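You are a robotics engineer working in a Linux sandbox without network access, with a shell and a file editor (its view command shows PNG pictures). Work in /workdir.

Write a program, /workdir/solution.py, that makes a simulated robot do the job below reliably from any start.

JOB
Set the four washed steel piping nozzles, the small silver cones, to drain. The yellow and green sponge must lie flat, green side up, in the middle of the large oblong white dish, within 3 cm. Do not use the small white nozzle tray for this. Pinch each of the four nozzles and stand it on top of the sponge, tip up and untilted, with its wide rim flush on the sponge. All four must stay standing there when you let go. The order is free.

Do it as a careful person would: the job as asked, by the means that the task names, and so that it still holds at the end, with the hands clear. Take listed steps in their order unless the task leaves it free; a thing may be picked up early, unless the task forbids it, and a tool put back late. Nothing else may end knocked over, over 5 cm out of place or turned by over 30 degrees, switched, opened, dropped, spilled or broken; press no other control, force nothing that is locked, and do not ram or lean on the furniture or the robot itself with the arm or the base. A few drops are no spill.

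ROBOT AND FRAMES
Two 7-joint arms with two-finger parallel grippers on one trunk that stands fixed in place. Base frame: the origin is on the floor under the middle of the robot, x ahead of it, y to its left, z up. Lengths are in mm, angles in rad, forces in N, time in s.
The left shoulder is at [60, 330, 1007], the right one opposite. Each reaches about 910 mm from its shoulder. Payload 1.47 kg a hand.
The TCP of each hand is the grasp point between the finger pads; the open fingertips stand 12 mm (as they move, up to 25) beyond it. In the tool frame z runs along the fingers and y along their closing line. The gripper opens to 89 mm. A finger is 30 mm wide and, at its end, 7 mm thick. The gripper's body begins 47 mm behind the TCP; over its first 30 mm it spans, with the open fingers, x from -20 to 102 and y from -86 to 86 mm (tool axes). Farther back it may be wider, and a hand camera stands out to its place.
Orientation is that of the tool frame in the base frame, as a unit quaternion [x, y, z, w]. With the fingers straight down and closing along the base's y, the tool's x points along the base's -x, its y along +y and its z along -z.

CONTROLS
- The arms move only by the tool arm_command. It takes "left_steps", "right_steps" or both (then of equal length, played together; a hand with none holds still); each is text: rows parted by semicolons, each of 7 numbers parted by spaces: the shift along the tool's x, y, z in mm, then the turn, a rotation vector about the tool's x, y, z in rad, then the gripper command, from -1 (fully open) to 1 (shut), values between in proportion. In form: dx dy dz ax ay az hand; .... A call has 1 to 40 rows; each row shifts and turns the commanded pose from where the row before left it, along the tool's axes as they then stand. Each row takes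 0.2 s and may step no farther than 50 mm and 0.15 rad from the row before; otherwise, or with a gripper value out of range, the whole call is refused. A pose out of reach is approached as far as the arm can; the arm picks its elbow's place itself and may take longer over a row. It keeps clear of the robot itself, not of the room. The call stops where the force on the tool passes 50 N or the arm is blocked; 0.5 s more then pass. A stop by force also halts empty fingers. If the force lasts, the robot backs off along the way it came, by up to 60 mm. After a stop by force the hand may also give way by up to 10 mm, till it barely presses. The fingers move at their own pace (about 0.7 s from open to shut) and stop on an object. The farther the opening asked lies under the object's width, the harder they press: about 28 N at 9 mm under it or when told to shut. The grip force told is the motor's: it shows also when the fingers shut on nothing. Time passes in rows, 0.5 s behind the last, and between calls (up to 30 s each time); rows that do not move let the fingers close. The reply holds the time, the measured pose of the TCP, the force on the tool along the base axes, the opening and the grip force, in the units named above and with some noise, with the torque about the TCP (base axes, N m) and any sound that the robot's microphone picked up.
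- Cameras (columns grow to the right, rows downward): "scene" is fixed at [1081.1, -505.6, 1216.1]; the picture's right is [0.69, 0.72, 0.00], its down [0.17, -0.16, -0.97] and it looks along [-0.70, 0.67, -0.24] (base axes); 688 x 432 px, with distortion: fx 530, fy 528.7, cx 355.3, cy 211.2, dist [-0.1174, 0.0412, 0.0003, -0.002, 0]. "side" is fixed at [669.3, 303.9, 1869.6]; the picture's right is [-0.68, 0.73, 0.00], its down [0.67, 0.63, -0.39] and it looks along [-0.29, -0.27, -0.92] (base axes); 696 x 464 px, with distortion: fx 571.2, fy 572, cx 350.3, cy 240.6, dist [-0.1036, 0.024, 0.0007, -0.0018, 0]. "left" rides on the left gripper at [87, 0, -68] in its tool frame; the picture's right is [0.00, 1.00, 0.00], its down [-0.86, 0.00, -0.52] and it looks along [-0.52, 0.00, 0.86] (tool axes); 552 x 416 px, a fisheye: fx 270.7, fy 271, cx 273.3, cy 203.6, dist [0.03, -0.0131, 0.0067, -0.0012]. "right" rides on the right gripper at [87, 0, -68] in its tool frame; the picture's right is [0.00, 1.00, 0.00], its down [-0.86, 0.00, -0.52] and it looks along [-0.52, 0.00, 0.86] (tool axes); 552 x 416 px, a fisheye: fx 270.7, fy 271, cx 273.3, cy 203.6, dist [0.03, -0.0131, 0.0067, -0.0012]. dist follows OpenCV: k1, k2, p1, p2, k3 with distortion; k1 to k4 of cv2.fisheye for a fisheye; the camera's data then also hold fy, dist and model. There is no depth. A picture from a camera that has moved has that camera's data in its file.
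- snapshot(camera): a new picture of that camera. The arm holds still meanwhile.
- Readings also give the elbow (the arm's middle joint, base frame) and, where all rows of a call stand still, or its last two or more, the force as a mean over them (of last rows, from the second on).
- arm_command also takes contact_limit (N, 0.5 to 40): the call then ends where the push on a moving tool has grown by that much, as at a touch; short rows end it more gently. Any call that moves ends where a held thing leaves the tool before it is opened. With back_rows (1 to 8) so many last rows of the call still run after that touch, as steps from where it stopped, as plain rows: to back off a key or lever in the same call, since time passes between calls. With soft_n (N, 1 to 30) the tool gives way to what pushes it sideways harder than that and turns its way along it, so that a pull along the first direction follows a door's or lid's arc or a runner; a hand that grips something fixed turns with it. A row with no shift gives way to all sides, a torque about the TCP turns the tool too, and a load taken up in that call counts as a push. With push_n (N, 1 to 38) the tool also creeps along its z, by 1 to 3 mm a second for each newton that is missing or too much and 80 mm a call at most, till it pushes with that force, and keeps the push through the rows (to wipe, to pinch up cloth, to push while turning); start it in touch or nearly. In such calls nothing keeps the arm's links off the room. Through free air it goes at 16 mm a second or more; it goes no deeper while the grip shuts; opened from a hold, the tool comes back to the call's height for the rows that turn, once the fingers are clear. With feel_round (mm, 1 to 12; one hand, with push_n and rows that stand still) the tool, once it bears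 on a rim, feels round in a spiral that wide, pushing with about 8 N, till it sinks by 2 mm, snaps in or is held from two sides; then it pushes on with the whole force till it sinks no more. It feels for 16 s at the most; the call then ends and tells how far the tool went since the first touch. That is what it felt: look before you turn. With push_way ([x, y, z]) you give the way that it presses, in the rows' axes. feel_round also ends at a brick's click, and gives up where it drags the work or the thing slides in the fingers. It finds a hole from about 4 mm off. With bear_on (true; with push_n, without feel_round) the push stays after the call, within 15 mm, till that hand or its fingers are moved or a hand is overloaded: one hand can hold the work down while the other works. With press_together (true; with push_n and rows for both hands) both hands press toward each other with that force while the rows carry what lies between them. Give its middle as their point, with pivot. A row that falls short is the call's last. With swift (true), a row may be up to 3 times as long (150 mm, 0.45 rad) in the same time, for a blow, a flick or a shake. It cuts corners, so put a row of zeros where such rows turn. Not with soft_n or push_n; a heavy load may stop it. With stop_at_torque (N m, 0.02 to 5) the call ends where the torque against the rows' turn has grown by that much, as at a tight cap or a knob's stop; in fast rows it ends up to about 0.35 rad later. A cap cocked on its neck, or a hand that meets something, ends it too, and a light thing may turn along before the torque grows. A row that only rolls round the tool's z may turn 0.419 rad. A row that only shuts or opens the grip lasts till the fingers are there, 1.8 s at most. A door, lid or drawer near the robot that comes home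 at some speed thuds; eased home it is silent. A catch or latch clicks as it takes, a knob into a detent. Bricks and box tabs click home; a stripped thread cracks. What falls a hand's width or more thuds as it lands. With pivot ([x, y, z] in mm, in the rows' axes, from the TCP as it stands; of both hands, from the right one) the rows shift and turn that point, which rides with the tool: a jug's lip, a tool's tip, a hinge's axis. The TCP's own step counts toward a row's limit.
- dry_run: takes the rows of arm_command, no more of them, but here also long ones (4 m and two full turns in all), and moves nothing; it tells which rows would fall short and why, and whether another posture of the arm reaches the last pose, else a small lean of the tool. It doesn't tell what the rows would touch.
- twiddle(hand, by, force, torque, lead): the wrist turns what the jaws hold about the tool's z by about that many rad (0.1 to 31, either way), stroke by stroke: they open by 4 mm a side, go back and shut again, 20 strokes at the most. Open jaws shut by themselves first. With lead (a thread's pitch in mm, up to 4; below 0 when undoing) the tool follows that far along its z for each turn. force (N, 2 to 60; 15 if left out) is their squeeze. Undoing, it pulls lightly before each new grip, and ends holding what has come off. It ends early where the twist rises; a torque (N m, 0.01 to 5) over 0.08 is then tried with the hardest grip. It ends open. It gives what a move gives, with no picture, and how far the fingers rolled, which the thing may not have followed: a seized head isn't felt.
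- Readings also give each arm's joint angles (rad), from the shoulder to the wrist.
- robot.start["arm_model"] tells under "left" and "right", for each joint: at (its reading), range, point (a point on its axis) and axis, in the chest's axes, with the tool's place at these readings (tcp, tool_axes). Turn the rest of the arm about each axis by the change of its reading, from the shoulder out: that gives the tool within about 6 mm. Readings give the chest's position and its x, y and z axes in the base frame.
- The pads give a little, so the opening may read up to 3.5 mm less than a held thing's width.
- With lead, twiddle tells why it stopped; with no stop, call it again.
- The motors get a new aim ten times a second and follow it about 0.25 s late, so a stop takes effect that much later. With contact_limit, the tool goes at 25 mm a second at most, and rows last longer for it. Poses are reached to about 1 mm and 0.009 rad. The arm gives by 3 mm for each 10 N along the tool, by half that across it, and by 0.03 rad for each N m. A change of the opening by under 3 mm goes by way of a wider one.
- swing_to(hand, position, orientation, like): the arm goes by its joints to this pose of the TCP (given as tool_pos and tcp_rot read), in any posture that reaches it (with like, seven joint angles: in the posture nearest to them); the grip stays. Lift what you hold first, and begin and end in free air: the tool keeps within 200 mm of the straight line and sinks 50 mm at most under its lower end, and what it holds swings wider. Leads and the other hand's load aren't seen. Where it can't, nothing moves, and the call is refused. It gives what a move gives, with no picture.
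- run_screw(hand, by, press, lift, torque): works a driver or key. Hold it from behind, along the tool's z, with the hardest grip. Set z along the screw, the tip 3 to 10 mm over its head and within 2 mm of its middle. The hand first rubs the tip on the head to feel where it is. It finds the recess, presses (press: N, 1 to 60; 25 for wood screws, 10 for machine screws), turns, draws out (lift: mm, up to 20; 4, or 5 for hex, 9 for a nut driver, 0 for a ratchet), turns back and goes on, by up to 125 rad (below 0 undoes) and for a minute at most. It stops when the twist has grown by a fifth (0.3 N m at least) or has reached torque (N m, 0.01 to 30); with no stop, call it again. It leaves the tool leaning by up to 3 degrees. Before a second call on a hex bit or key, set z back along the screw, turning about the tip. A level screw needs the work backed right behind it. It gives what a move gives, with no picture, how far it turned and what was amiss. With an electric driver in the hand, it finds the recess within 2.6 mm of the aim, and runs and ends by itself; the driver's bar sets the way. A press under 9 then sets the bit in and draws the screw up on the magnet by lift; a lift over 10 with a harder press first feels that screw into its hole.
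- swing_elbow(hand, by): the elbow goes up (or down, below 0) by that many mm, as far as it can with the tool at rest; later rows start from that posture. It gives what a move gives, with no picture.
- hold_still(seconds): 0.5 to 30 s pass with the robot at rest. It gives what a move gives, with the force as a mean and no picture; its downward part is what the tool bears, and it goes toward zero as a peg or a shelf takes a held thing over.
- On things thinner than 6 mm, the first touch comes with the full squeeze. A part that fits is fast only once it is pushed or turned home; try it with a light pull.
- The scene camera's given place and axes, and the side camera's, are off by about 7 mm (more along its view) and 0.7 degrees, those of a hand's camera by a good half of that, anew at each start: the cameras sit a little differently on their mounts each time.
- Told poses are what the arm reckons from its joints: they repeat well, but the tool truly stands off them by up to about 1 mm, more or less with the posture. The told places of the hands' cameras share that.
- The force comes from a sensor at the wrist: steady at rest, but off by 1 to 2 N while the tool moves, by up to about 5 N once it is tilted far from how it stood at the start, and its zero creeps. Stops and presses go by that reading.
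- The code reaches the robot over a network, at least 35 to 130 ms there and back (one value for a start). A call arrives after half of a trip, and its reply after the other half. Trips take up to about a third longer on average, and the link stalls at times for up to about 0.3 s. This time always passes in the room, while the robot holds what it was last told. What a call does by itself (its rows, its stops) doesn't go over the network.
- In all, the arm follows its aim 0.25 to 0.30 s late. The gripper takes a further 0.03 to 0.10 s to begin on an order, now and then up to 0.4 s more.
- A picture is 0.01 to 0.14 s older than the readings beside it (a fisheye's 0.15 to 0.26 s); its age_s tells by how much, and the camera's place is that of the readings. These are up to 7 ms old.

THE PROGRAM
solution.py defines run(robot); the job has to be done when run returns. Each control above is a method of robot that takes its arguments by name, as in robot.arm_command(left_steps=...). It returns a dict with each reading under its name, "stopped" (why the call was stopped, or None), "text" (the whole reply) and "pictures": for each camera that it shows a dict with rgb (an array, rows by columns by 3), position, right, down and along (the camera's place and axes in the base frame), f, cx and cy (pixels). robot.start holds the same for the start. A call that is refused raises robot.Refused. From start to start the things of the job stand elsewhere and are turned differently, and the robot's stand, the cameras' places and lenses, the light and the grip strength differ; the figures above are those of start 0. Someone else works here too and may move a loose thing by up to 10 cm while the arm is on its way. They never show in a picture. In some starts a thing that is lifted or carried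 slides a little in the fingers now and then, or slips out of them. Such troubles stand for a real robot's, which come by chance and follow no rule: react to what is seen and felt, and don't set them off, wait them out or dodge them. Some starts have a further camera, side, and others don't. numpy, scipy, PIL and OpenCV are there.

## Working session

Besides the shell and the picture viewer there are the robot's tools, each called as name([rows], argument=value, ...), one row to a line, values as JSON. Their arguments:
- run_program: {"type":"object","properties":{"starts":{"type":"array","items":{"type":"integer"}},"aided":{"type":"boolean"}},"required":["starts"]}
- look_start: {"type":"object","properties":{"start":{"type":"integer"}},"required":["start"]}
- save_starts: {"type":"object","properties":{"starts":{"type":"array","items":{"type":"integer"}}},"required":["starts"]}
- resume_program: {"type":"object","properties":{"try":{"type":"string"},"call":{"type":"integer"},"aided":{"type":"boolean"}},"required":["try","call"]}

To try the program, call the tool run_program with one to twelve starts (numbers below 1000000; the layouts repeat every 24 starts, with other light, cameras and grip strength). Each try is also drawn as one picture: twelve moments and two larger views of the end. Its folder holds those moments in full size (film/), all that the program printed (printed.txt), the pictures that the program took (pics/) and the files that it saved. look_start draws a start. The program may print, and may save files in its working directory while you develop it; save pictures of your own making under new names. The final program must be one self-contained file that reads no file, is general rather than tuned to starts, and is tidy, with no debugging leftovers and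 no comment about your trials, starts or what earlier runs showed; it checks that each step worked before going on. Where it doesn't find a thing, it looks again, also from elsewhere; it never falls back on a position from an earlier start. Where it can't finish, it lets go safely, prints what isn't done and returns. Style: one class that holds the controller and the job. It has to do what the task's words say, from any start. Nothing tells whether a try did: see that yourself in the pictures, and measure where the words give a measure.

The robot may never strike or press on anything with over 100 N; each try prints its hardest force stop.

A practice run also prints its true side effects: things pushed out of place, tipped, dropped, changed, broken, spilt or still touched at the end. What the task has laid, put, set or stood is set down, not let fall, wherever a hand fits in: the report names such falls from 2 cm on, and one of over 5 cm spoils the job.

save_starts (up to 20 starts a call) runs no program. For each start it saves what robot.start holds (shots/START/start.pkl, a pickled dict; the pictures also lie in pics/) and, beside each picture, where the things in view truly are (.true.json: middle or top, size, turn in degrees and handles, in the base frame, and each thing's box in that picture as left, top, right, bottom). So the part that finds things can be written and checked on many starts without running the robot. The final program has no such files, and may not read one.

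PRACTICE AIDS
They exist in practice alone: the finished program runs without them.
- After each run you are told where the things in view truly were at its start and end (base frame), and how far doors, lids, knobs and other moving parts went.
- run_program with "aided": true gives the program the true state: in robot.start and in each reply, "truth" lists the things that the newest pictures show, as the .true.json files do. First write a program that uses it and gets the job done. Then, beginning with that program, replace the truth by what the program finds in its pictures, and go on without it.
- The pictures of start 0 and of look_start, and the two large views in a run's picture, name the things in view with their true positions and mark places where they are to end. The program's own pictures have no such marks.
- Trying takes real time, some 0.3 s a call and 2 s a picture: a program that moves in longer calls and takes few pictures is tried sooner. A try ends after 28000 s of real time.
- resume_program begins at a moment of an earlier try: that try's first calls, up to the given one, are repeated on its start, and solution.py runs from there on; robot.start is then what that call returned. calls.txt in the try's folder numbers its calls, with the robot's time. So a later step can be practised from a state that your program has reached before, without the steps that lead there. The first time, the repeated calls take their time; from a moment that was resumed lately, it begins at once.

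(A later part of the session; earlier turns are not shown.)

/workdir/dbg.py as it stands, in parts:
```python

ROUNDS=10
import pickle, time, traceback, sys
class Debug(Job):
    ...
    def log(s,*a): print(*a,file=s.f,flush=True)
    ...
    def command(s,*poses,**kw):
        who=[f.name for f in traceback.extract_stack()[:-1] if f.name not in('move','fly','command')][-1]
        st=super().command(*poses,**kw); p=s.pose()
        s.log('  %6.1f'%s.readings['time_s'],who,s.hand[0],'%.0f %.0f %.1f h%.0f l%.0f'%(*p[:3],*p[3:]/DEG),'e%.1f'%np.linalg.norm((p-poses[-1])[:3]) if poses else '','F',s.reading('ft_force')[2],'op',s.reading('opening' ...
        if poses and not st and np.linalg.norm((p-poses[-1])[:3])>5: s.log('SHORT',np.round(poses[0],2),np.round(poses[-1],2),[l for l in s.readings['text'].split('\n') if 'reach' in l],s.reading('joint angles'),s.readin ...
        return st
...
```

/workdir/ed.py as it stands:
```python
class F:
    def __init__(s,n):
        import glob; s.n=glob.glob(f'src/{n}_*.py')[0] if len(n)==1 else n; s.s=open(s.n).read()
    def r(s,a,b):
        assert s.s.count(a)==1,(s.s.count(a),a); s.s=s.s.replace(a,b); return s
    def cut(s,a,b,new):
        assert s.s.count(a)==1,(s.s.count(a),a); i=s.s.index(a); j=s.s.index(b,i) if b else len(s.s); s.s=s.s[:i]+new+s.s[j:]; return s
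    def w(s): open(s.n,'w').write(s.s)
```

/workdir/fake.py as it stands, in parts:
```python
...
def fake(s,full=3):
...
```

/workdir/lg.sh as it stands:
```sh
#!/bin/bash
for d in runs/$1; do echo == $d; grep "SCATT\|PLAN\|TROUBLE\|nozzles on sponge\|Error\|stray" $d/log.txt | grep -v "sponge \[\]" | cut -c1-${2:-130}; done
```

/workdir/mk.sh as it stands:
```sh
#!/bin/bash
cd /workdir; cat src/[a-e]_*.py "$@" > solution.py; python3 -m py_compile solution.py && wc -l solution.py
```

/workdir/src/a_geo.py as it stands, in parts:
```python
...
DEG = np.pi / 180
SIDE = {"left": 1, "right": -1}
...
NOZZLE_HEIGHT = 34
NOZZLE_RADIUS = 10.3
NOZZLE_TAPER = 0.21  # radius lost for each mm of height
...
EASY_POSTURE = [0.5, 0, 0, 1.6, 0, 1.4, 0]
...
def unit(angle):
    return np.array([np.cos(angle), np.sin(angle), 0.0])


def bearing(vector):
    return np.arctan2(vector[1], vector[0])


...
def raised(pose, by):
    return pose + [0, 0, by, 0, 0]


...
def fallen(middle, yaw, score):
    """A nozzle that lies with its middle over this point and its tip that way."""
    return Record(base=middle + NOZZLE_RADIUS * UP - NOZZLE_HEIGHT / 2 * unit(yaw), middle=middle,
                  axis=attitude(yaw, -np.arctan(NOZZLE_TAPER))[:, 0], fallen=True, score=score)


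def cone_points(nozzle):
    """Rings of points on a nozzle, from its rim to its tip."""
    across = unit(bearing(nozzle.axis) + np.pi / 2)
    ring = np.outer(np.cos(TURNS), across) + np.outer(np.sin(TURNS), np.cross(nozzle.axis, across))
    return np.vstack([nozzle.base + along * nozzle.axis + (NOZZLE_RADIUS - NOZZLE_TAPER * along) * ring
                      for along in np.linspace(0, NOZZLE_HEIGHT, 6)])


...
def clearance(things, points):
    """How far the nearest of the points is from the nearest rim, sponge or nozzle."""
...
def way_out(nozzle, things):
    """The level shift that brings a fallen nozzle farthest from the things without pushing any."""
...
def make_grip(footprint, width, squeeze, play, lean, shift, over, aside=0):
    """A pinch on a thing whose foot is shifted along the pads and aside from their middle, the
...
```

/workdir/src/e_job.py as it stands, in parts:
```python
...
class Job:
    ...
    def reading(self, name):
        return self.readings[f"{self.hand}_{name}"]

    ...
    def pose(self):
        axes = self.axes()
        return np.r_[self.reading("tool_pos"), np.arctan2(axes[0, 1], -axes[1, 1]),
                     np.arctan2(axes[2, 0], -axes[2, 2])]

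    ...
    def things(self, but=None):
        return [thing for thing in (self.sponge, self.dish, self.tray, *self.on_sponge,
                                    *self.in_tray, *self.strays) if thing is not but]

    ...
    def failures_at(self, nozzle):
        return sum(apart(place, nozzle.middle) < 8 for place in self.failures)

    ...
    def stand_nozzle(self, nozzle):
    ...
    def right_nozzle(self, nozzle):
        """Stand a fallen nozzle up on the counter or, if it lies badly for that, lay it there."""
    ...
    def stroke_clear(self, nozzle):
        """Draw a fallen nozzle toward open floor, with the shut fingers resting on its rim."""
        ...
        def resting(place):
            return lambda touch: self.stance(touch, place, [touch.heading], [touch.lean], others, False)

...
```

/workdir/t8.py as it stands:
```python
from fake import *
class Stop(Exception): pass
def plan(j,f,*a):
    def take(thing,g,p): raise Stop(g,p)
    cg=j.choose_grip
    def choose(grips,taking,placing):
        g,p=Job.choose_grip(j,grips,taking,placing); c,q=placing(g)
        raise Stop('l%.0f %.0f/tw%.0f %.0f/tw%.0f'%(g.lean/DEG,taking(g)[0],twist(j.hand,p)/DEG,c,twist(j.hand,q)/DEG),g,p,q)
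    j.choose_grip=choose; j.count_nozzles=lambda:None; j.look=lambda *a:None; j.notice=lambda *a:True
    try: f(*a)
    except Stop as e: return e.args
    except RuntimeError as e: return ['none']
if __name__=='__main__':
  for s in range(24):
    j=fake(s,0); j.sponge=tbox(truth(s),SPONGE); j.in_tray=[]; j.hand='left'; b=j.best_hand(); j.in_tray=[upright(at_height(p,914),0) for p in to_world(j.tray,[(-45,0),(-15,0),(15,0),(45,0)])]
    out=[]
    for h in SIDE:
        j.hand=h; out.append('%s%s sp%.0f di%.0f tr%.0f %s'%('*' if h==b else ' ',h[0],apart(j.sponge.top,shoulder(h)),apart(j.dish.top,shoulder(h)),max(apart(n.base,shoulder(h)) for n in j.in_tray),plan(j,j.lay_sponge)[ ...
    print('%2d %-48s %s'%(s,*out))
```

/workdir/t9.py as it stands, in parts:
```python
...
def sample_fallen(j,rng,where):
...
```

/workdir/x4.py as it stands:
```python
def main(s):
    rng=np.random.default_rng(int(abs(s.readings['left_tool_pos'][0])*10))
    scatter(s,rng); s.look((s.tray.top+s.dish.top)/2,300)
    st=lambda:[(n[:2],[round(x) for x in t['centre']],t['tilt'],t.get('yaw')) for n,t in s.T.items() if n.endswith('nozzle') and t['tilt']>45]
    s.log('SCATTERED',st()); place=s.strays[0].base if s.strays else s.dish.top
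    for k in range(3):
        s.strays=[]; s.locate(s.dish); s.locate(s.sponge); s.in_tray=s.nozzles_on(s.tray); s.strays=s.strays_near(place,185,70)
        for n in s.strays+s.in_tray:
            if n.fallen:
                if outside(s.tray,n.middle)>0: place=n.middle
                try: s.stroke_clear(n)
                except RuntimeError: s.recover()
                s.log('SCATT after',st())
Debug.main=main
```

```bash
cd /workdir && cat > t10.py <<'E'
from t9 import *
def can(j,n):
    j.strays=[n]; h=j.hand
    for hand in SIDE:
        j.hand=hand
        if plan(j,j.right_nozzle,n)[0]!='none': j.hand=h; return True
    j.hand=h; return False
for where in ('tray','dish','out'):
    rng=np.random.default_rng(0); c=0;out=[]
    for s in list(range(24))*2:
        j=fake(s,int(rng.integers(4))); j.in_tray=[]; n=sample_fallen(j,rng,where)
        j.stance_on_counter=lambda g,h,l,t:(0,np.zeros(5))
        if not can(j,n):
            c+=1; y=bearing(n.axis); apex=n.middle+32*unit(y); o=j.things(but=n); rolled=lambda a:fallen(apex-32*unit(y+a*DEG),y+a*DEG,1)
            d=max((1,-1),key=lambda d:clearance(o,cone_points(rolled(15*d)))); res='-'
            for a in range(10,91,10):
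                if clearance(o,cone_points(rolled(a*d)))<-1: res='b%d'%a; break
                if can(j,rolled(a*d)): res='OK%d'%a; break
            out.append(res)
    print(where,c,*out,flush=True)
E
timeout 570 python3 t10.py
```

```text
tray 8 OK30 OK10 OK10 OK10 OK20 OK10 OK10 OK10
dish 21 OK40 OK20 OK10 OK30 OK20 OK30 b50 b10 OK10 b50 OK20 b30 b10 b20 OK20 OK20 b40 b40 b10 OK10 b20
out 2 b20 b20
```

```bash
cd /workdir && python3 - <<'E'
from ed import F
a=F('a')
a.cut("def way_out(nozzle, things):","def make_grip(","")
a.r("def cone_points(nozzle):",'''def rolled(nozzle, angle):
    """A fallen nozzle after it has rolled by this angle round the apex of its cone."""
    yaw, arm = bearing(nozzle.axis), NOZZLE_RADIUS / NOZZLE_TAPER - NOZZLE_HEIGHT / 2
    return fallen(nozzle.middle + arm * (unit(yaw) - unit(yaw + angle)), yaw + angle, nozzle.score)


def cone_points(nozzle):''').r("ROUNDS = 24","ROUNDS = 30").w()
e=F('e')
e.cut("    def stroke_clear(self, nozzle):","        def resting(place):",'''    def roll_clear(self, nozzle):
        """Roll a fallen nozzle toward open floor by stroking its rim with the shut fingers."""
        others, crest = self.things(but=nozzle), max(cone_points(nozzle), key=lambda point: point[2])
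        rims = np.array([rolled(nozzle, angle * DEG).base for angle in (-11, 11)])
        rooms = clearance(others, rims[:, None])
        if rooms.max() < NOZZLE_RADIUS:
            raise RuntimeError("the nozzle has no room to roll")
        way = 2 * (rims[rooms.argmax()] - nozzle.base)

''')
e.r("pressed = raised(self.pose(), -0.7)","pressed = raised(self.pose(), -0.5)")
e.r("        (self.right_nozzle if nozzle.fallen else self.stand_nozzle)(nozzle)\n",'''        if not nozzle.fallen:
            self.stand_nozzle(nozzle)
        elif self.failures_at(nozzle) % 3:
            self.right_nozzle(nozzle)
        else:
            self.roll_clear(nozzle)
''').r("self.failures_at(nozzle) < 2 for","self.failures_at(nozzle) < 3 for").w()
E
sed -i 's/stroke_clear/roll_clear/; s/range(3):/range(2):/' x4.py; sed -i "s/kinds=\[.*/kinds=[('dish',1),('sponge',0),('tray',1)]/" x2.py; ./mk.sh dbg.py x2.py x4.py; grep -n "SCATT\| look " runs/022_start15/log.txt | grep -B1 SCATTERED | cut -c1-60;  grep -n "SCATT\| look " runs/022_start22/log.txt | grep -B1 SCATTERED | cut -c1-60; sed -n 74,84p runs/022_start15/calls.txt | cut -c1-80;  sed -n 72,82p runs/022_start22/calls.txt | cut -c1-80
```

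```text
1266 solution.py
70:   138.1 look l 462 -35 1128.7 h-42 l30 e0.8 F 0.3 op 88.
71:SCATTERED [('ro', [451, -170, 920], 103, 48.0)]
71:   150.9 look l 511 126 1127.0 h-24 l30 e0.9 F 0.0 op 88.
72:SCATTERED [('ro', [463, -25, 920], 103, 19.0), ('fl', [55
74 144.7 s arm_command
75 144.8 s snapshot
76 146.2 s arm_command
77 146.3 s snapshot
78 152.1 s arm_command
79 152.1 s snapshot
80 153.3 s arm_command
81 153.4 s snapshot
82 154.8 s arm_command
83 154.9 s snapshot
84 158.1 s arm_command
72 153.4 s arm_command
73 153.5 s snapshot
74 155.0 s arm_command
75 155.1 s snapshot
76 158.3 s arm_command
77 158.4 s snapshot
78 159.9 s arm_command
79 159.9 s snapshot
80 166.1 s arm_command
81 166.2 s snapshot
82 167.4 s arm_command
```

```bash
cd /workdir && sed -i 's/^ROUNDS=10/ROUNDS=14/' dbg.py && ./mk.sh dbg.py
```

```text
1219 solution.py
```

run_program(starts=[2,3,10,16,5,7,9,12,13,14,15,17], aided=true)

```text
start 2: the program ran to its end; ended at 114 s after 61 calls; force stops 0; side effects: none; picture: runs/023_start2/film.png
truly, at the start (base frame, mm): sponge middle [505.0, -132.0, 926.0]; coaster tray top [574.0, 181.0, 914.0], turned -147.0 degrees; star nozzle middle [713.0, -100.0, 931.0], turned 135.0 degrees; round nozzle middle [692.0, -79.0, 931.0], turned 135.0 degrees; leaf nozzle middle [670.0, -58.0, 931.0], turned 135.0 degrees; fluted nozzle middle [649.0, -37.0, 931.0], turned 135.0 degrees; white dish middle [574.0, 181.0, 920.0], turned -147.0 degrees; nozzle tray middle [681.0, -69.0, 920.0], turned 135.0 degrees; top kitchen unit drawer middle [647.0, 26.0, 788.0], slid to 0.0 (shut 0.0, open 475.0)
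truly, at the end (base frame, mm): sponge middle [550.0, 135.0, 940.0]; coaster tray top [574.0, 181.0, 914.0], turned -147.0 degrees; star nozzle middle [713.0, -100.0, 931.0], turned 135.0 degrees; round nozzle middle [692.0, -79.0, 931.0], turned 135.0 degrees; leaf nozzle middle [670.0, -58.0, 931.0], turned 135.0 degrees; fluted nozzle middle [649.0, -37.0, 931.0], turned 135.0 degrees; white dish middle [574.0, 181.0, 920.0], turned -147.0 degrees; nozzle tray middle [681.0, -69.0, 920.0], turned 135.0 degrees; top kitchen unit drawer middle [647.0, 26.0, 788.0], slid to 0.0 (shut 0.0, open 475.0); tumbler middle [941.0, 163.0, 956.0], turned 135.0 degrees
truly, parts that move: top kitchen unit drawer slides from 0 (shut) to 475 (open) mm: 0 at the start, 0 to 0 on the way, 0 at the end; second kitchen unit drawer slides from 0 (shut) to 475 (open) mm: 0 at the start, 0 to 0 on the way, 0 at the end
Looking again, as the load cannot be brought to its place.
Looking again, as the right hand did not arrive: out of reach.
Looking again, as the right hand did not arrive: out of reach.
Looking again, as the right hand did not arrive: out of reach.
Looking again, as the right hand did not arrive: out of reach.
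Looking again, as the right hand did not arrive: out of reach.
Looking again, as the right hand did not arrive: out of reach.
Looking again, as the right hand did not arrive: out of reach.
Looking again, as the right hand did not arrive: out of reach.
Looking again, as the right hand did not arrive: out of reach.
Looking again, as the right hand did not arrive: out of reach.
Looking again, as the right hand did not arrive: out of reach.
Looking again, as the right hand did not arrive: out of reach.
Looking again, as the right hand did not arrive: out of reach.
Looking again, as the right hand did not arrive: out of reach.
Not done: the sponge does not lie in the middle of the dish, and no nozzle drains there.

start 3: the program ran to its end; ended at 311 s after 173 calls; force stops 0; side effects: none; picture: runs/023_start3/film.png
truly, at the start (base frame, mm): sponge middle [530.0, -71.0, 926.0]; coaster tray top [653.0, 116.0, 914.0], turned 68.0 degrees; star nozzle middle [561.0, -252.0, 931.0], turned 135.0 degrees; round nozzle middle [540.0, -231.0, 931.0], turned 135.0 degrees; leaf nozzle middle [519.0, -209.0, 931.0], turned 135.0 degrees; fluted nozzle middle [498.0, -188.0, 931.0], turned 135.0 degrees; white dish middle [653.0, 116.0, 920.0], turned 68.0 degrees; tumbler middle [790.0, 12.0, 956.0], turned 135.0 degrees; nozzle tray middle [530.0, -220.0, 920.0], turned 135.0 degrees; top kitchen unit drawer middle [612.0, -10.0, 788.0], slid to 0.0 (shut 0.0, open 475.0)
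truly, at the end (base frame, mm): sponge middle [642.0, 107.0, 930.0]; coaster tray top [653.0, 116.0, 914.0], turned 68.0 degrees; star nozzle middle [630.0, 79.0, 963.0], turned -113.0 degrees; round nozzle middle [627.0, 111.0, 963.0], turned -170.0 degrees; leaf nozzle middle [658.0, 102.0, 963.0], turned -138.0 degrees; fluted nozzle middle [654.0, 133.0, 963.0], turned -144.0 degrees
truly, parts that move: top kitchen unit drawer slides from 0 (shut) to 475 (open) mm: 0 at the start, 0 to 0 on the way, 0 at the end; second kitchen unit drawer slides from 0 (shut) to 475 (open) mm: 0 at the start, 0 to 0 on the way, 0 at the end
Looking again, as nothing is between the fingers.
The four nozzles drain on the sponge.

start 10: the program ran to its end; ended at 262 s after 141 calls; force stops 0; side effects: none; picture: runs/023_start10/film.png
truly, at the start (base frame, mm): sponge middle [525.0, -86.0, 926.0]; coaster tray top [601.0, 92.0, 914.0], turned -84.0 degrees; star nozzle middle [665.0, -227.0, 931.0], turned 135.0 degrees; round nozzle middle [644.0, -206.0, 931.0], turned 135.0 degrees; leaf nozzle middle [623.0, -185.0, 931.0], turned 135.0 degrees; fluted nozzle middle [602.0, -163.0, 931.0], turned 135.0 degrees; white dish middle [601.0, 92.0, 920.0], turned -84.0 degrees; nozzle tray middle [634.0, -195.0, 920.0], turned 135.0 degrees
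truly, at the end (base frame, mm): sponge middle [600.0, 91.0, 930.0]; coaster tray top [601.0, 92.0, 914.0], turned -84.0 degrees; star nozzle middle [587.0, 63.0, 963.0], turned -113.0 degrees; round nozzle middle [585.0, 97.0, 963.0], turned -173.0 degrees; leaf nozzle middle [617.0, 86.0, 963.0], turned -127.0 degrees; fluted nozzle middle [615.0, 118.0, 963.0], turned -144.0 degrees
truly, parts that move: top kitchen unit drawer slides from 0 (shut) to 475 (open) mm: 0 at the start, 0 to 0 on the way, 0 at the end
The four nozzles drain on the sponge.

start 16: the program ran to its end; ended at 302 s after 157 calls; force stops 0; side effects: none; picture: runs/023_start16/film.png
truly, at the start (base frame, mm): sponge middle [566.0, 223.0, 926.0]; coaster tray top [456.0, 21.0, 914.0], turned 85.0 degrees; star nozzle middle [669.0, -160.0, 931.0], turned 135.0 degrees; round nozzle middle [648.0, -139.0, 931.0], turned 135.0 degrees; leaf nozzle middle [626.0, -117.0, 931.0], turned 135.0 degrees; fluted nozzle middle [605.0, -96.0, 931.0], turned 135.0 degrees; white dish middle [456.0, 21.0, 920.0], turned 85.0 degrees; nozzle tray middle [637.0, -128.0, 920.0], turned 135.0 degrees
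truly, at the end (base frame, mm): sponge middle [456.0, 20.0, 930.0]; coaster tray top [456.0, 21.0, 914.0], turned 85.0 degrees; star nozzle middle [455.0, 2.0, 963.0], turned -125.0 degrees; round nozzle middle [485.0, 15.0, 963.0], turned 161.0 degrees; leaf nozzle middle [426.0, 23.0, 963.0], turned -150.0 degrees; fluted nozzle middle [456.0, 35.0, 963.0], turned -139.0 degrees
truly, parts that move: top kitchen unit drawer slides from 0 (shut) to 475 (open) mm: 0 at the start, 0 to 0 on the way, 0 at the end
Looking again, as the right hand has no room or reach for a grip.
The four nozzles drain on the sponge.

start 5: the program ran to its end; ended at 396 s after 217 calls; force stops 0; side effects: none; picture: runs/023_start5/film.png
truly, at the start (base frame, mm): sponge middle [327.0, 33.0, 926.0]; coaster tray top [649.0, 239.0, 914.0], turned 15.0 degrees; star nozzle middle [624.0, -118.0, 931.0], turned 135.0 degrees; round nozzle middle [603.0, -97.0, 931.0], turned 135.0 degrees; leaf nozzle middle [582.0, -76.0, 931.0], turned 135.0 degrees; fluted nozzle middle [561.0, -54.0, 931.0], turned 135.0 degrees; nozzle tray middle [593.0, -86.0, 920.0], turned 135.0 degrees; white dish middle [649.0, 239.0, 920.0], turned 15.0 degrees
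truly, at the end (base frame, mm): sponge middle [647.0, 237.0, 930.0]; coaster tray top [649.0, 239.0, 914.0], turned 15.0 degrees; star nozzle middle [618.0, 231.0, 963.0], turned -151.0 degrees; round nozzle middle [651.0, 222.0, 963.0], turned -104.0 degrees; leaf nozzle middle [641.0, 252.0, 963.0], turned 166.0 degrees; fluted nozzle middle [676.0, 243.0, 963.0], turned 166.0 degrees
truly, parts that move: top kitchen unit drawer slides from 0 (shut) to 475 (open) mm: 0 at the start, 0 to 0 on the way, 0 at the end; second kitchen unit drawer slides from 0 (shut) to 475 (open) mm: 0 at the start, 0 to 0 on the way, 0 at the end; third kitchen unit drawer slides from 0 (shut) to 475 (open) mm: 0 at the start, 0 to 0 on the way, 0 at the end
Looking again, as nothing is between the fingers.
The four nozzles drain on the sponge.

start 7: the program ran to its end; ended at 239 s after 128 calls; force stops 0; side effects: none; picture: runs/023_start7/film.png
truly, at the start (base frame, mm): sponge middle [464.0, 130.0, 926.0]; coaster tray top [644.0, 200.0, 914.0], turned 40.0 degrees; star nozzle middle [608.0, -134.0, 931.0], turned 135.0 degrees; round nozzle middle [587.0, -113.0, 931.0], turned 135.0 degrees; leaf nozzle middle [566.0, -92.0, 931.0], turned 135.0 degrees; fluted nozzle middle [544.0, -71.0, 931.0], turned 135.0 degrees; nozzle tray middle [576.0, -103.0, 920.0], turned 135.0 degrees; white dish middle [644.0, 200.0, 920.0], turned 40.0 degrees
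truly, at the end (base frame, mm): sponge middle [644.0, 197.0, 930.0]; coaster tray top [644.0, 200.0, 914.0], turned 40.0 degrees; star nozzle middle [613.0, 192.0, 963.0], turned -169.0 degrees; round nozzle middle [647.0, 178.0, 963.0], turned -109.0 degrees; leaf nozzle middle [639.0, 212.0, 963.0], turned 175.0 degrees; fluted nozzle middle [673.0, 200.0, 963.0], turned 176.0 degrees
truly, parts that move: top kitchen unit drawer slides from 0 (shut) to 475 (open) mm: 0 at the start, 0 to 0 on the way, 0 at the end; second kitchen unit drawer slides from 0 (shut) to 475 (open) mm: 0 at the start, 0 to 0 on the way, 0 at the end
The four nozzles drain on the sponge.

start 9: the program ran to its end; ended at 235 s after 128 calls; force stops 0; side effects: none; picture: runs/023_start9/film.png
truly, at the start (base frame, mm): sponge middle [317.0, 5.0, 926.0]; coaster tray top [498.0, 119.0, 914.0], turned -35.0 degrees; star nozzle middle [524.0, -219.0, 931.0], turned 135.0 degrees; round nozzle middle [503.0, -197.0, 931.0], turned 135.0 degrees; leaf nozzle middle [482.0, -176.0, 931.0], turned 135.0 degrees; fluted nozzle middle [460.0, -155.0, 931.0], turned 135.0 degrees; white dish middle [498.0, 119.0, 920.0], turned -35.0 degrees; nozzle tray middle [492.0, -187.0, 920.0], turned 135.0 degrees; top kitchen unit drawer middle [577.0, 26.0, 788.0], slid to 0.0 (shut 0.0, open 475.0); tumbler middle [752.0, 45.0, 956.0], turned 135.0 degrees
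truly, at the end (base frame, mm): sponge middle [499.0, 119.0, 930.0]; coaster tray top [498.0, 119.0, 914.0], turned -35.0 degrees; star nozzle middle [469.0, 116.0, 963.0], turned -169.0 degrees; round nozzle middle [503.0, 104.0, 963.0], turned -109.0 degrees; leaf nozzle middle [495.0, 136.0, 963.0], turned 161.0 degrees; fluted nozzle middle [531.0, 124.0, 963.0], turned 161.0 degrees
truly, parts that move: top kitchen unit drawer slides from 0 (shut) to 475 (open) mm: 0 at the start, 0 to 0 on the way, 0 at the end; second kitchen unit drawer slides from 0 (shut) to 475 (open) mm: 0 at the start, 0 to 0 on the way, 0 at the end
The four nozzles drain on the sponge.

start 12: the program ran to its end; ended at 304 s after 157 calls; force stops 0; side effects: none; picture: runs/023_start12/film.png
truly, at the start (base frame, mm): sponge middle [371.0, 179.0, 926.0]; coaster tray top [557.0, 247.0, 914.0], turned 145.0 degrees; star nozzle middle [556.0, -115.0, 931.0], turned 135.0 degrees; round nozzle middle [535.0, -94.0, 931.0], turned 135.0 degrees; leaf nozzle middle [514.0, -73.0, 931.0], turned 135.0 degrees; fluted nozzle middle [493.0, -52.0, 931.0], turned 135.0 degrees; nozzle tray middle [525.0, -83.0, 920.0], turned 135.0 degrees; white dish middle [557.0, 247.0, 920.0], turned 145.0 degrees
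truly, at the end (base frame, mm): sponge middle [556.0, 234.0, 930.0]; coaster tray top [557.0, 247.0, 914.0], turned 145.0 degrees; star nozzle middle [561.0, 217.0, 963.0], turned -106.0 degrees; round nozzle middle [551.0, 250.0, 963.0], turned 164.0 degrees; leaf nozzle middle [585.0, 240.0, 963.0], turned 164.0 degrees; fluted nozzle middle [526.0, 228.0, 963.0], turned -121.0 degrees
truly, parts that move: top kitchen unit drawer slides from 0 (shut) to 475 (open) mm: 0 at the start, 0 to 0 on the way, 0 at the end; second kitchen unit drawer slides from 0 (shut) to 475 (open) mm: 0 at the start, 0 to 0 on the way, 0 at the end
Looking again, as the sponge is no longer where it was.
The four nozzles drain on the sponge.

start 13: the program ran to its end; ended at 521 s after 286 calls; force stops 0; side effects: none; picture: runs/023_start13/film.png
truly, at the start (base frame, mm): sponge middle [575.0, 86.0, 926.0]; coaster tray top [582.0, 317.0, 914.0], turned -72.0 degrees; star nozzle middle [569.0, -60.0, 931.0], turned 135.0 degrees; round nozzle middle [548.0, -39.0, 931.0], turned 135.0 degrees; leaf nozzle middle [527.0, -18.0, 931.0], turned 135.0 degrees; fluted nozzle middle [506.0, 4.0, 931.0], turned 135.0 degrees; nozzle tray middle [537.0, -28.0, 920.0], turned 135.0 degrees; white dish middle [582.0, 317.0, 920.0], turned -72.0 degrees
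truly, at the end (base frame, mm): sponge middle [583.0, 317.0, 930.0]; coaster tray top [582.0, 317.0, 914.0], turned -72.0 degrees; star nozzle middle [593.0, 304.0, 963.0], turned 73.0 degrees; round nozzle middle [573.0, 330.0, 963.0], turned -176.0 degrees; leaf nozzle middle [610.0, 333.0, 963.0], turned -176.0 degrees; fluted nozzle middle [557.0, 301.0, 963.0], turned 133.0 degrees
truly, parts that move: top kitchen unit drawer slides from 0 (shut) to 475 (open) mm: 0 at the start, 0 to 0 on the way, 0 at the end; second kitchen unit drawer slides from 0 (shut) to 475 (open) mm: 0 at the start, 0 to 0 on the way, 0 at the end; third kitchen unit drawer slides from 0 (shut) to 475 (open) mm: 0 at the start, 0 to 0 on the way, 0 at the end
Looking again, as nothing is between the fingers.
Looking again, as nothing is between the fingers.
Looking again, as nothing is between the fingers.
The four nozzles drain on the sponge.

start 14: the program ran to its end; ended at 249 s after 131 calls; force stops 0; side effects: none; picture: runs/023_start14/film.png
truly, at the start (base frame, mm): sponge middle [376.0, 109.0, 926.0]; coaster tray top [605.0, 214.0, 914.0], turned 103.0 degrees; star nozzle middle [561.0, -182.0, 931.0], turned 135.0 degrees; round nozzle middle [540.0, -161.0, 931.0], turned 135.0 degrees; leaf nozzle middle [518.0, -139.0, 931.0], turned 135.0 degrees; fluted nozzle middle [497.0, -118.0, 931.0], turned 135.0 degrees; nozzle tray middle [529.0, -150.0, 920.0], turned 135.0 degrees; white dish middle [605.0, 214.0, 920.0], turned 103.0 degrees; top kitchen unit drawer middle [577.0, 26.0, 788.0], slid to 0.0 (shut 0.0, open 475.0)
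truly, at the end (base frame, mm): sponge middle [605.0, 212.0, 930.0]; coaster tray top [605.0, 214.0, 914.0], turned 103.0 degrees; star nozzle middle [575.0, 206.0, 963.0], turned -167.0 degrees; round nozzle middle [609.0, 195.0, 963.0], turned -107.0 degrees; leaf nozzle middle [599.0, 227.0, 963.0], turned 163.0 degrees; fluted nozzle middle [632.0, 217.0, 963.0], turned 163.0 degrees
truly, parts that move: top kitchen unit drawer slides from 0 (shut) to 475 (open) mm: 0 at the start, 0 to 0 on the way, 0 at the end; second kitchen unit drawer slides from 0 (shut) to 475 (open) mm: 0 at the start, 0 to 0 on the way, 0 at the end
The four nozzles drain on the sponge.

start 15: the program ran to its end; ended at 226 s after 126 calls; force stops 0; side effects: none; picture: runs/023_start15/film.png
truly, at the start (base frame, mm): sponge middle [331.0, -1.0, 926.0]; coaster tray top [497.0, 64.0, 914.0], turned -137.0 degrees; star nozzle middle [525.0, -217.0, 931.0], turned 135.0 degrees; round nozzle middle [504.0, -196.0, 931.0], turned 135.0 degrees; leaf nozzle middle [483.0, -175.0, 931.0], turned 135.0 degrees; fluted nozzle middle [462.0, -153.0, 931.0], turned 135.0 degrees; nozzle tray middle [494.0, -185.0, 920.0], turned 135.0 degrees; white dish middle [497.0, 64.0, 920.0], turned -137.0 degrees; top kitchen unit drawer middle [577.0, 26.0, 788.0], slid to 0.0 (shut 0.0, open 475.0)
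truly, at the end (base frame, mm): sponge middle [497.0, 63.0, 930.0]; coaster tray top [497.0, 64.0, 914.0], turned -137.0 degrees; star nozzle middle [466.0, 64.0, 963.0], turned 179.0 degrees; round nozzle middle [496.0, 47.0, 963.0], turned -122.0 degrees; leaf nozzle middle [495.0, 78.0, 963.0], turned 148.0 degrees; fluted nozzle middle [527.0, 60.0, 963.0], turned 149.0 degrees
truly, parts that move: top kitchen unit drawer slides from 0 (shut) to 475 (open) mm: 0 at the start, 0 to 0 on the way, 0 at the end; second kitchen unit drawer slides from 0 (shut) to 475 (open) mm: 0 at the start, 0 to 0 on the way, 0 at the end
The four nozzles drain on the sponge.

start 17: the program ran to its end; ended at 251 s after 129 calls; force stops 0; side effects: none; picture: runs/023_start17/film.png
truly, at the start (base frame, mm): sponge middle [337.0, 134.0, 926.0]; coaster tray top [549.0, 304.0, 914.0], turned -118.0 degrees; star nozzle middle [551.0, -121.0, 931.0], turned 135.0 degrees; round nozzle middle [530.0, -100.0, 931.0], turned 135.0 degrees; leaf nozzle middle [508.0, -78.0, 931.0], turned 135.0 degrees; fluted nozzle middle [487.0, -57.0, 931.0], turned 135.0 degrees; nozzle tray middle [519.0, -89.0, 920.0], turned 135.0 degrees; white dish middle [549.0, 304.0, 920.0], turned -118.0 degrees; top kitchen unit drawer middle [577.0, 96.0, 788.0], slid to 0.0 (shut 0.0, open 475.0)
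truly, at the end (base frame, mm): sponge middle [550.0, 302.0, 930.0]; coaster tray top [549.0, 304.0, 914.0], turned -118.0 degrees; star nozzle middle [525.0, 286.0, 963.0], turned -148.0 degrees; round nozzle middle [560.0, 287.0, 963.0], turned -88.0 degrees; leaf nozzle middle [541.0, 314.0, 963.0], turned -177.0 degrees; fluted nozzle middle [576.0, 315.0, 963.0], turned -178.0 degrees; white dish middle [549.0, 304.0, 920.0], turned -118.0 degrees
truly, parts that move: top kitchen unit drawer slides from 0 (shut) to 475 (open) mm: 0 at the start, 0 to 0 on the way, 0 at the end; second kitchen unit drawer slides from 0 (shut) to 475 (open) mm: 0 at the start, 0 to 0 on the way, 0 at the end
The four nozzles drain on the sponge.
```

```bash
cd /workdir; sed -n 22,48p runs/023_start2/log.txt | cut -c1-420 | sed 's/SHORT \[[^]]*\] \[[^]]*\]/SHORT/' | cut -c1-330; ./lg.sh 023_start13 150; ./lg.sh 023_start5 150
```

```text
    60.8 look r 439 -144 1028.4 h26 l15 e0.5 F 0.1 op 88.7 0.0 J1.0,-0.4,-0.5 
   notice #12 sponge (array([ 504.3, -132.1,  942.1]), np.float64(-72.1)) 0.0s
   nozzles on sponge []
    67.2 look r 663 -104 985.3 h21 l30 e1.2 F 0.2 op 88.7 0.1 J0.9,0.3,-0.6 
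    68.8 look r 624 -67 986.4 h25 l30 e0.6 F -0.1 op 88.7 0.1 J1.0,0.2,-0.6 
   notice #14 nozzle tray (array([680.2, -69.6, 930.1]), np.float64(-45.0)) 0.0s
   nozzles on nozzle tray [[-15.0, -0.2], [14.6, 0.3], [44.6, 0.2], [-44.6, -0.1]]
    75.4 look r 444 -160 994.1 h24 l15 e0.5 F -0.3 op 88.7 0.0 J1.0,-0.4,-0.5 
   notice #15 sponge (array([ 504.3, -132.6,  942.1]), np.float64(-72.1)) 0.0s
PLAN lean 15 off [-5.8  0.  29.5] pick cost 5.4 tw 84 place cost 0.0 tw 3 lean 15  0.0s
    79.1 take r 505 -134 979.9 h108 l15 e0.3 F -0.2 op 80.0 0.2 J2.1,-0.2,-1.7 
    81.3 take r 505 -134 940.2 h108 l15 e0.2 F 0.0 op 80.0 0.0 J2.2,-0.3,-1.8 
    83.3 take r 506 -135 941.7 h108 l15  F 2.4 op 53.3 6.7 J2.2,-0.3,-1.8 
    89.4 carry r 548 130 974.7 h65 l15 e47.0 F -0.8 op 52.7 5.4 J3.1,-1.1,-1.6  ('sponge', [550, 133, 957], None)
SHORT ['right hand out of reach, approached as far as the arm can: row 25 (row 25: joint 1 at its end (1 is at the shoulder); short by 15.0 mm and 0.105 rad)'] [3.061, -1.131, -1.588, 1.323, -1.169, 1.401, 0.12] [329.0, -299.1, 1131.0]
    90.6 carry r 548 129 976.0 h65 l15 e47.5 F -0.4 op 52.7 5.3 J3.1,-1.1,-1.6 
SHORT ['right hand out of reach, approached as far as the arm can: row 2 (row 2: joint 1 at its end (1 is at the shoulder); short by 10.0 mm and 0.07 rad)'] [3.063, -1.127, -1.588, 1.321, -1.166, 1.403, 0.117] [328.1, -299.1, 1132.0]
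    91.8 carry r 548 129 975.9 h65 l15 e47.5 F -0.4 op 52.7 4.8 J3.1,-1.1,-1.6 
SHORT ['right hand out of reach, approached as far as the arm can: row 2 (row 2: joint 1 at its end (1 is at the shoulder); short by 10.0 mm and 0.07 rad)'] [3.063, -1.127, -1.588, 1.321, -1.166, 1.403, 0.117] [328.1, -299.1, 1132.0]
    93.0 carry r 548 129 975.9 h65 l15 e47.5 F -0.3 op 52.7 5.2 J3.1,-1.1,-1.6 
SHORT ['right hand out of reach, approached as far as the arm can: row 2 (row 2: joint 1 at its end (1 is at the shoulder); short by 10.0 mm and 0.07 rad)'] [3.063, -1.127, -1.588, 1.321, -1.166, 1.403, 0.117] [328.1, -299.1, 1132.0]
TROUBLE the load cannot be brought to its place
    93.9 recover r 549 128 981.3 h65 l15 e268.8 F -0.3 op 52.7 5.4 J3.1,-1.1,-1.6  ('sponge', [550, 132, 964], None)
SHORT ['right hand out of reach, approached as far as the arm can: row 1 (row 1: joint 1 at its end (1 is at the shoulder); short by 8.0 mm and 0.0 rad)'] [3.061, -1.094, -1.616, 1.319, -1.129, 1.384, 0.115] [324.9, -299.0, 1139.0]
    96.9 recover r 549 129 958.9 h65 l15 e26.8 F 1.1 op 52.7 5.2 J3.0,-1.1,-1.6 stopped in row 12 (right hand): the forc ('sponge', [551, 132, 943], None)
    98.3 recover r 549 129 959.1 h65 l15  F -0.5 op 80.0 0.0 J3.0,-1.1,-1.6  ('sponge', [550, 135, 940], None)
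    99.4 recover r 549 129 959.1 h65 l15  F -0.3 op 80.0 0.1 J3.0,-1.1,-1.6 
== runs/023_start13
   nozzles on sponge [[-28.5, 29.0]]
PLAN lean 15 off [-5.8  0.  29.5] pick cost 0.0 tw -3 place cost 0.0 tw 5 lean 15  0.0s
PLAN lean 6 off [-5.1  0.  35.1] pick cost 5.3 tw -9 place cost 0.0 tw 4 lean 6  0.3s
TROUBLE nothing is between the fingers
PLAN lean 6 off [-0.7  0.  31.5] pick cost 0.5 tw -8 place cost 0.0 tw 4 lean 6  0.1s
   nozzles on sponge [[27.8, 13.0]]
PLAN lean 6 off [-0.7  0.  31.5] pick cost 0.3 tw -8 place cost 0.0 tw 4 lean 6  0.1s
   nozzles on sponge [[27.7, 13.3], [-9.0, 13.6]]
PLAN lean 6 off [ 3.3  0.  31.9] pick cost 1.7 tw -8 place cost 7.3 tw 98 lean 6  0.5s
TROUBLE nothing is between the fingers
   nozzles on sponge [[27.9, 13.3], [-9.0, 13.7]]
   strays #48 [575. 141.] (225, 125) [([584.0, 106.6, 909.6], 'L-90', 0.22)]
   strays #52 [584. 107.] (185, 50) [([585.0, 106.2, 909.6], 'L-90', 0.4)]
PLAN lean -9 off [-10.1   0.   31. ] pick cost 3.4 tw -67 place cost 51.1 tw 35 lean 73  0.3s
   nozzles on sponge [[27.8, 13.2], [-9.1, 13.7]]
   strays #61 [571. 156.] (225, 125) [([553.8, 149.6, 909.6], 'U', 0.84)]
   strays #65 [554. 150.] (185, 50) [([554.3, 150.1, 909.6], 'U', 0.87)]
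PLAN lean 6 off [-4.6  0.  31.1] pick cost 0.0 tw 5 place cost 5.4 tw -83 lean 6  0.6s
TROUBLE nothing is between the fingers
   nozzles on sponge [[27.7, 12.9], [-8.9, 14.0]]
   strays #75 [590. 265.] (225, 125) [([574.2, 261.2, 913.6], 'L114', 0.26)]
   strays #79 [574. 261.] (185, 50) [([574.4, 261.4, 913.6], 'L114', 0.34)]
PLAN lean -9 off [-10.1   0.   31. ] pick cost 20.7 tw 122 place cost 51.1 tw 35 lean 73  0.2s
   nozzles on sponge [[27.5, 13.5], [-9.0, 13.8]]
   strays #88 [570. 156.] (225, 125) [([553.1, 148.7, 909.6], 'U', 0.74)]
   strays #92 [553. 149.] (185, 50) [([554.4, 149.2, 909.6], 'U', 0.88)]
PLAN lean 6 off [-4.6  0.  31.1] pick cost 0.0 tw 5 place cost 5.3 tw -83 lean 6  0.5s
   nozzles on sponge [[27.9, 13.4], [-9.2, 13.7], [9.7, -13.6]]
PLAN lean 6 off [-2.1  0.  45.4] pick cost 4.0 tw 6 place cost 0.5 tw -23 lean 6  0.3s
   nozzles on sponge [[-26.9, -14.0], [27.9, 13.6], [-9.2, 13.5], [9.6, -13.6]]
== runs/023_start5
PLAN lean 15 off [-5.8  0.  29.5] pick cost 1.5 tw -44 place cost 0.0 tw -6 lean 15  0.0s
PLAN lean 6 off [-5.1  0.  35.1] pick cost 7.4 tw -7 place cost 0.0 tw -6 lean 6  0.3s
   nozzles on sponge [[26.5, 12.0]]
PLAN lean 6 off [-0.7  0.  31.5] pick cost 0.3 tw -7 place cost 0.0 tw -7 lean 6  0.1s
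   nozzles on sponge [[26.1, 11.9], [-10.0, 11.7]]
PLAN lean 6 off [ 3.3  0.  31.9] pick cost 0.0 tw -7 place cost 6.6 tw 87 lean 6  0.4s
   nozzles on sponge [[-9.8, 11.7], [26.4, 11.9], [7.6, -14.3]]
PLAN lean 10 off [ 2.6  0.  33.2] pick cost 0.9 tw -6 place cost 0.5 tw 26 lean 10  0.2s
TROUBLE nothing is between the fingers
   nozzles on sponge [[26.3, 11.9], [-10.4, 11.9], [7.8, -14.4]]
PLAN lean 10 off [-8.6  0.  28.2] pick cost 0.0 tw -3 place cost 3.1 tw 59 lean 10  0.4s
   nozzles on sponge [[25.9, 12.0], [-9.9, 11.5], [7.7, -14.5]]
   strays #55 [534.  78.] (225, 125) [([548.4, 93.6, 910.4], 'L36', 0.04)]
   strays #59 [548.  94.] (185, 50) [([547.9, 92.3, 910.4], 'L42', 0.15)]
PLAN lean -9 off [-10.1   0.   31. ] pick cost 3.5 tw 68 place cost 50.5 tw 33 lean 73  0.5s
   nozzles on sponge [[26.2, 11.8], [-10.2, 11.6], [7.6, -14.5]]
   strays #68 [500.  58.] (225, 125) [([482.2, 58.1, 910.4], 'U', 0.81)]
   strays #72 [482.  58.] (185, 50) [([483.5, 57.9, 910.4], 'U', 0.88)]
PLAN lean 6 off [ 3.3  0.  31.9] pick cost 0.0 tw 2 place cost 0.5 tw 26 lean 6  0.2s
   nozzles on sponge [[-26.7, -13.8], [26.1, 11.6], [7.6, -14.6], [-9.9, 12.0]]
```

```bash
cd /workdir && grep -n " 75.4\| 75.5\| 79.1\| 89.4\| 93.0" runs/023_start2/calls.txt; cat > x5.py <<'E'
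def main(s):
    s.hand='right'; s.counter=910; s.opening=52
    J=lambda t:s.log(t,np.round(s.reading('joint angles'),2),s.reading('elbow'),np.round(s.pose(),2))
    goal=np.array([570,173,976,48*DEG,15*DEG]); J('start')
    for by in (-30,):
        s.readings=s.robot.swing_elbow(hand='right',by=by); J('elbow'); s.log(s.readings['text'][:200])
        s.command(goal,speed=80); J('goal')
    s.command(raised(s.pose(),60),speed=80); J('up')
    for k in range(3):
        s.readings=s.robot.swing_elbow(hand='right',by=-40); J('elbow')
        s.command(raised(s.pose(),40),speed=80); J('up')
    try: s.readings=s.robot.swing_to(hand='right',position=s.reading('tool_pos'),orientation=s.reading('tcp_rot'),like=EASY_POSTURE); J('swing'); s.log(s.readings['text'][:300])
    except s.robot.Refused as e: s.log('refused',e)
    r=s.robot.dry_run(right_steps='0 0 -10 0 0 0 0;400 0 0 0 0 0 0'); s.log({k:v for k,v in r.items() if k not in('pictures','truth')})
    r=s.robot.dry_run(right_steps='0 0 -10 0 0 0 0'); s.log({k:v for k,v in r.items() if k not in('pictures','truth')})
Debug.main=main
E
./mk.sh dbg.py x5.py
```

```text
33:33 75.4 s arm_command
34:34 75.5 s snapshot
35:35 79.1 s arm_command
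38:38 89.4 s arm_command
41:41 93.0 s arm_command
1235 solution.py
```

resume_program(try="023_start2", call=38, aided=true)

```text
start 2: the program ran to its end; ended at 102 s after 12 calls; force stops 0; side effects: sponge is still touched; picture: runs/024_start2/film.png
truly, at the start (base frame, mm): sponge middle [505.0, -132.0, 926.0]; coaster tray top [574.0, 181.0, 914.0], turned -147.0 degrees; star nozzle middle [713.0, -100.0, 931.0], turned 135.0 degrees; round nozzle middle [692.0, -79.0, 931.0], turned 135.0 degrees; leaf nozzle middle [670.0, -58.0, 931.0], turned 135.0 degrees; fluted nozzle middle [649.0, -37.0, 931.0], turned 135.0 degrees; white dish middle [574.0, 181.0, 920.0], turned -147.0 degrees; nozzle tray middle [681.0, -69.0, 920.0], turned 135.0 degrees; top kitchen unit drawer middle [647.0, 26.0, 788.0], slid to 0.0 (shut 0.0, open 475.0)
truly, at the end (base frame, mm): sponge middle [556.0, 128.0, 984.0]; coaster tray top [574.0, 181.0, 914.0], turned -147.0 degrees; star nozzle middle [713.0, -100.0, 931.0], turned 135.0 degrees; round nozzle middle [692.0, -79.0, 931.0], turned 135.0 degrees; leaf nozzle middle [670.0, -58.0, 931.0], turned 135.0 degrees; fluted nozzle middle [649.0, -37.0, 931.0], turned 135.0 degrees; white dish middle [574.0, 181.0, 920.0], turned -147.0 degrees; nozzle tray middle [681.0, -69.0, 920.0], turned 135.0 degrees; top kitchen unit drawer middle [647.0, 26.0, 788.0], slid to 0.0 (shut 0.0, open 475.0); second kitchen unit drawer middle [647.0, 26.0, 643.0], slid to 0.0 (shut 0.0, open 475.0); tumbler middle [941.0, 163.0, 956.0], turned 135.0 degrees
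truly, parts that move: top kitchen unit drawer slides from 0 (shut) to 475 (open) mm: 0 at the start, 0 to 0 on the way, 0 at the end; second kitchen unit drawer slides from 0 (shut) to 475 (open) mm: 0 at the start, 0 to 0 on the way, 0 at the end
```

```bash
cd /workdir && cat runs/024*/log.txt | cut -c1-520
```

```text
start [ 3.06 -1.13 -1.59  1.32 -1.17  1.4   0.12] [329.0, -299.0, 1131.1] [5.484e+02 1.295e+02 9.751e+02 1.140e+00 2.600e-01]
elbow [ 3.06 -1.16 -1.55  1.32 -1.21  1.43  0.13] [332.1, -299.0, 1125.1] [5.481e+02 1.294e+02 9.750e+02 1.140e+00 2.600e-01]
time_s: 90.4
left_tool_pos: [300.0, 469.6, 1248.9]
left_tcp_rot: [-0.643, 0.766, 0.0, -0.001]
left_ft_force: [0.3, 0.0, 0.0]
left_ft_torque: [0.0, 0.05, -0.01]
left_opening: 88.7
left_gripper_force: 0
    91.2 main r 549 129 974.7 h65 l15 e48.5 F -0.2 op 52.7 4.7 J3.1,-1.2,-1.6 
SHORT [5.70e+02 1.73e+02 9.76e+02 8.40e-01 2.60e-01] [5.70e+02 1.73e+02 9.76e+02 8.40e-01 2.60e-01] ['right hand out of reach, approached as far as the arm can: row 1 (row 1: joint 1 at its end (1 is at the shoulder); short by 12.0 mm and 0.07 rad)'] [3.063, -1.157, -1.557, 1.318, -1.206, 1.426, 0.134] [330.9, -299.1, 1125.0]
goal [ 3.06 -1.16 -1.56  1.32 -1.21  1.43  0.13] [330.9, -299.1, 1125.0] [5.491e+02 1.293e+02 9.747e+02 1.130e+00 2.600e-01]
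    92.1 main r 550 128 980.8 h65 l15 e53.9 F -0.4 op 52.7 4.5 J3.1,-1.1,-1.6  ('sponge', [552, 132, 963], None)
SHORT [5.4910e+02 1.2930e+02 1.0347e+03 1.1300e+00 2.6000e-01] [5.4910e+02 1.2930e+02 1.0347e+03 1.1300e+00 2.6000e-01] ['right hand out of reach, approached as far as the arm can: row 1 (row 1: joint 1 at its end (1 is at the shoulder); short by 9.0 mm and 0.0 rad)'] [3.067, -1.15, -1.552, 1.306, -1.201, 1.435, 0.127] [330.0, -298.0, 1127.1]
up [ 3.07 -1.15 -1.55  1.31 -1.2   1.44  0.13] [330.0, -298.0, 1127.1] [5.502e+02 1.285e+02 9.808e+02 1.130e+00 2.600e-01]
elbow [ 3.07 -1.15 -1.55  1.31 -1.2   1.44  0.13] [330.0, -298.0, 1127.1] [5.503e+02 1.284e+02 9.806e+02 1.130e+00 2.600e-01]
    93.9 main r 551 127 987.6 h64 l15 e33.0 F -0.3 op 52.7 4.6 J3.1,-1.1,-1.5  ('sponge', [553, 131, 970], None)
SHORT [5.5030e+02 1.2840e+02 1.0206e+03 1.1300e+00 2.6000e-01] [5.5030e+02 1.2840e+02 1.0206e+03 1.1300e+00 2.6000e-01] ['right hand out of reach, approached as far as the arm can: row 1 (row 1: joint 1 at its end (1 is at the shoulder); short by 6.0 mm and 0.0 rad)'] [3.061, -1.143, -1.545, 1.302, -1.194, 1.436, 0.133] [329.2, -299.0, 1130.1]
up [ 3.06 -1.14 -1.54  1.3  -1.19  1.44  0.13] [329.2, -299.0, 1130.1] [5.509e+02 1.270e+02 9.876e+02 1.120e+00 2.700e-01]
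elbow [ 3.06 -1.14 -1.54  1.3  -1.19  1.44  0.13] [329.2, -299.0, 1130.1] [5.510e+02 1.269e+02 9.874e+02 1.120e+00 2.700e-01]
    95.7 main r 552 125 995.2 h64 l16 e32.3 F -0.4 op 52.7 4.8 J3.1,-1.1,-1.5  ('sponge', [554, 129, 978], None)
SHORT [5.5100e+02 1.2690e+02 1.0274e+03 1.1200e+00 2.7000e-01] [5.5100e+02 1.2690e+02 1.0274e+03 1.1200e+00 2.7000e-01] ['right hand out of reach, approached as far as the arm can: row 1 (row 1: joint 1 at its end (1 is at the shoulder); short by 6.0 mm and 0.0 rad)'] [3.061, -1.131, -1.541, 1.295, -1.192, 1.443, 0.127] [327.9, -299.0, 1133.0]
up [ 3.06 -1.13 -1.54  1.3  -1.19  1.44  0.13] [327.9, -299.0, 1133.0] [5.523e+02 1.253e+02 9.952e+02 1.120e+00 2.700e-01]
elbow [ 3.06 -1.13 -1.54  1.3  -1.19  1.44  0.13] [327.9, -299.0, 1133.0] [5.522e+02 1.254e+02 9.950e+02 1.120e+00 2.700e-01]
    97.5 main r 554 124 1000.0 h64 l16 e35.0 F -0.3 op 52.7 4.3 J3.1,-1.1,-1.6  ('sponge', [555, 128, 982], None)
SHORT [5.522e+02 1.254e+02 1.035e+03 1.120e+00 2.700e-01] [5.522e+02 1.254e+02 1.035e+03 1.120e+00 2.700e-01] ['right hand out of reach, approached as far as the arm can: row 1 (row 1: joint 1 at its end (1 is at the shoulder); short by 8.0 mm and 0.0 rad)'] [3.061, -1.107, -1.56, 1.288, -1.164, 1.435, 0.126] [325.0, -298.0, 1139.0]
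up [ 3.06 -1.11 -1.56  1.29 -1.16  1.44  0.13] [325.0, -298.0, 1139.0] [5.535e+02 1.242e+02 1.000e+03 1.110e+00 2.700e-01]
swing [ 0.68  0.49  0.04  1.36  0.09  1.04 -0.43] [202.1, -210.9, 1239.8] [5.5370e+02 1.2400e+02 1.0001e+03 1.1100e+00 2.7000e-01]
time_s: 101.3
left_tool_pos: [300.0, 469.6, 1248.9]
left_tcp_rot: [-0.643, 0.766, 0.0, -0.001]
left_ft_force: [0.1, -0.1, 0.0]
left_ft_torque: [0.01, 0.02, 0.0]
left_opening: 88.7
left_gripper_force: 0.0
left_joint angles: [1.08, -0.852, -0.6, 1.573, -0.569, 2.239, -1.466]
left_elbow: [-4.1, 512.8, 
{'stopped': None, 'text': 'right hand would fall short: row 2 (row 2: the arm is stretched; short by 322.0 mm and 0.0 rad; no clear posture reaches the last pose from here)', 'right hand would fall short': 'row 2 (row 2: the arm is stretched; short by 322.0 mm and 0.0 rad; no clear posture reaches the last pose from here)'}
{'stopped': None, 'text': 'every row is in reach', 'every row is in reach': ''}
```

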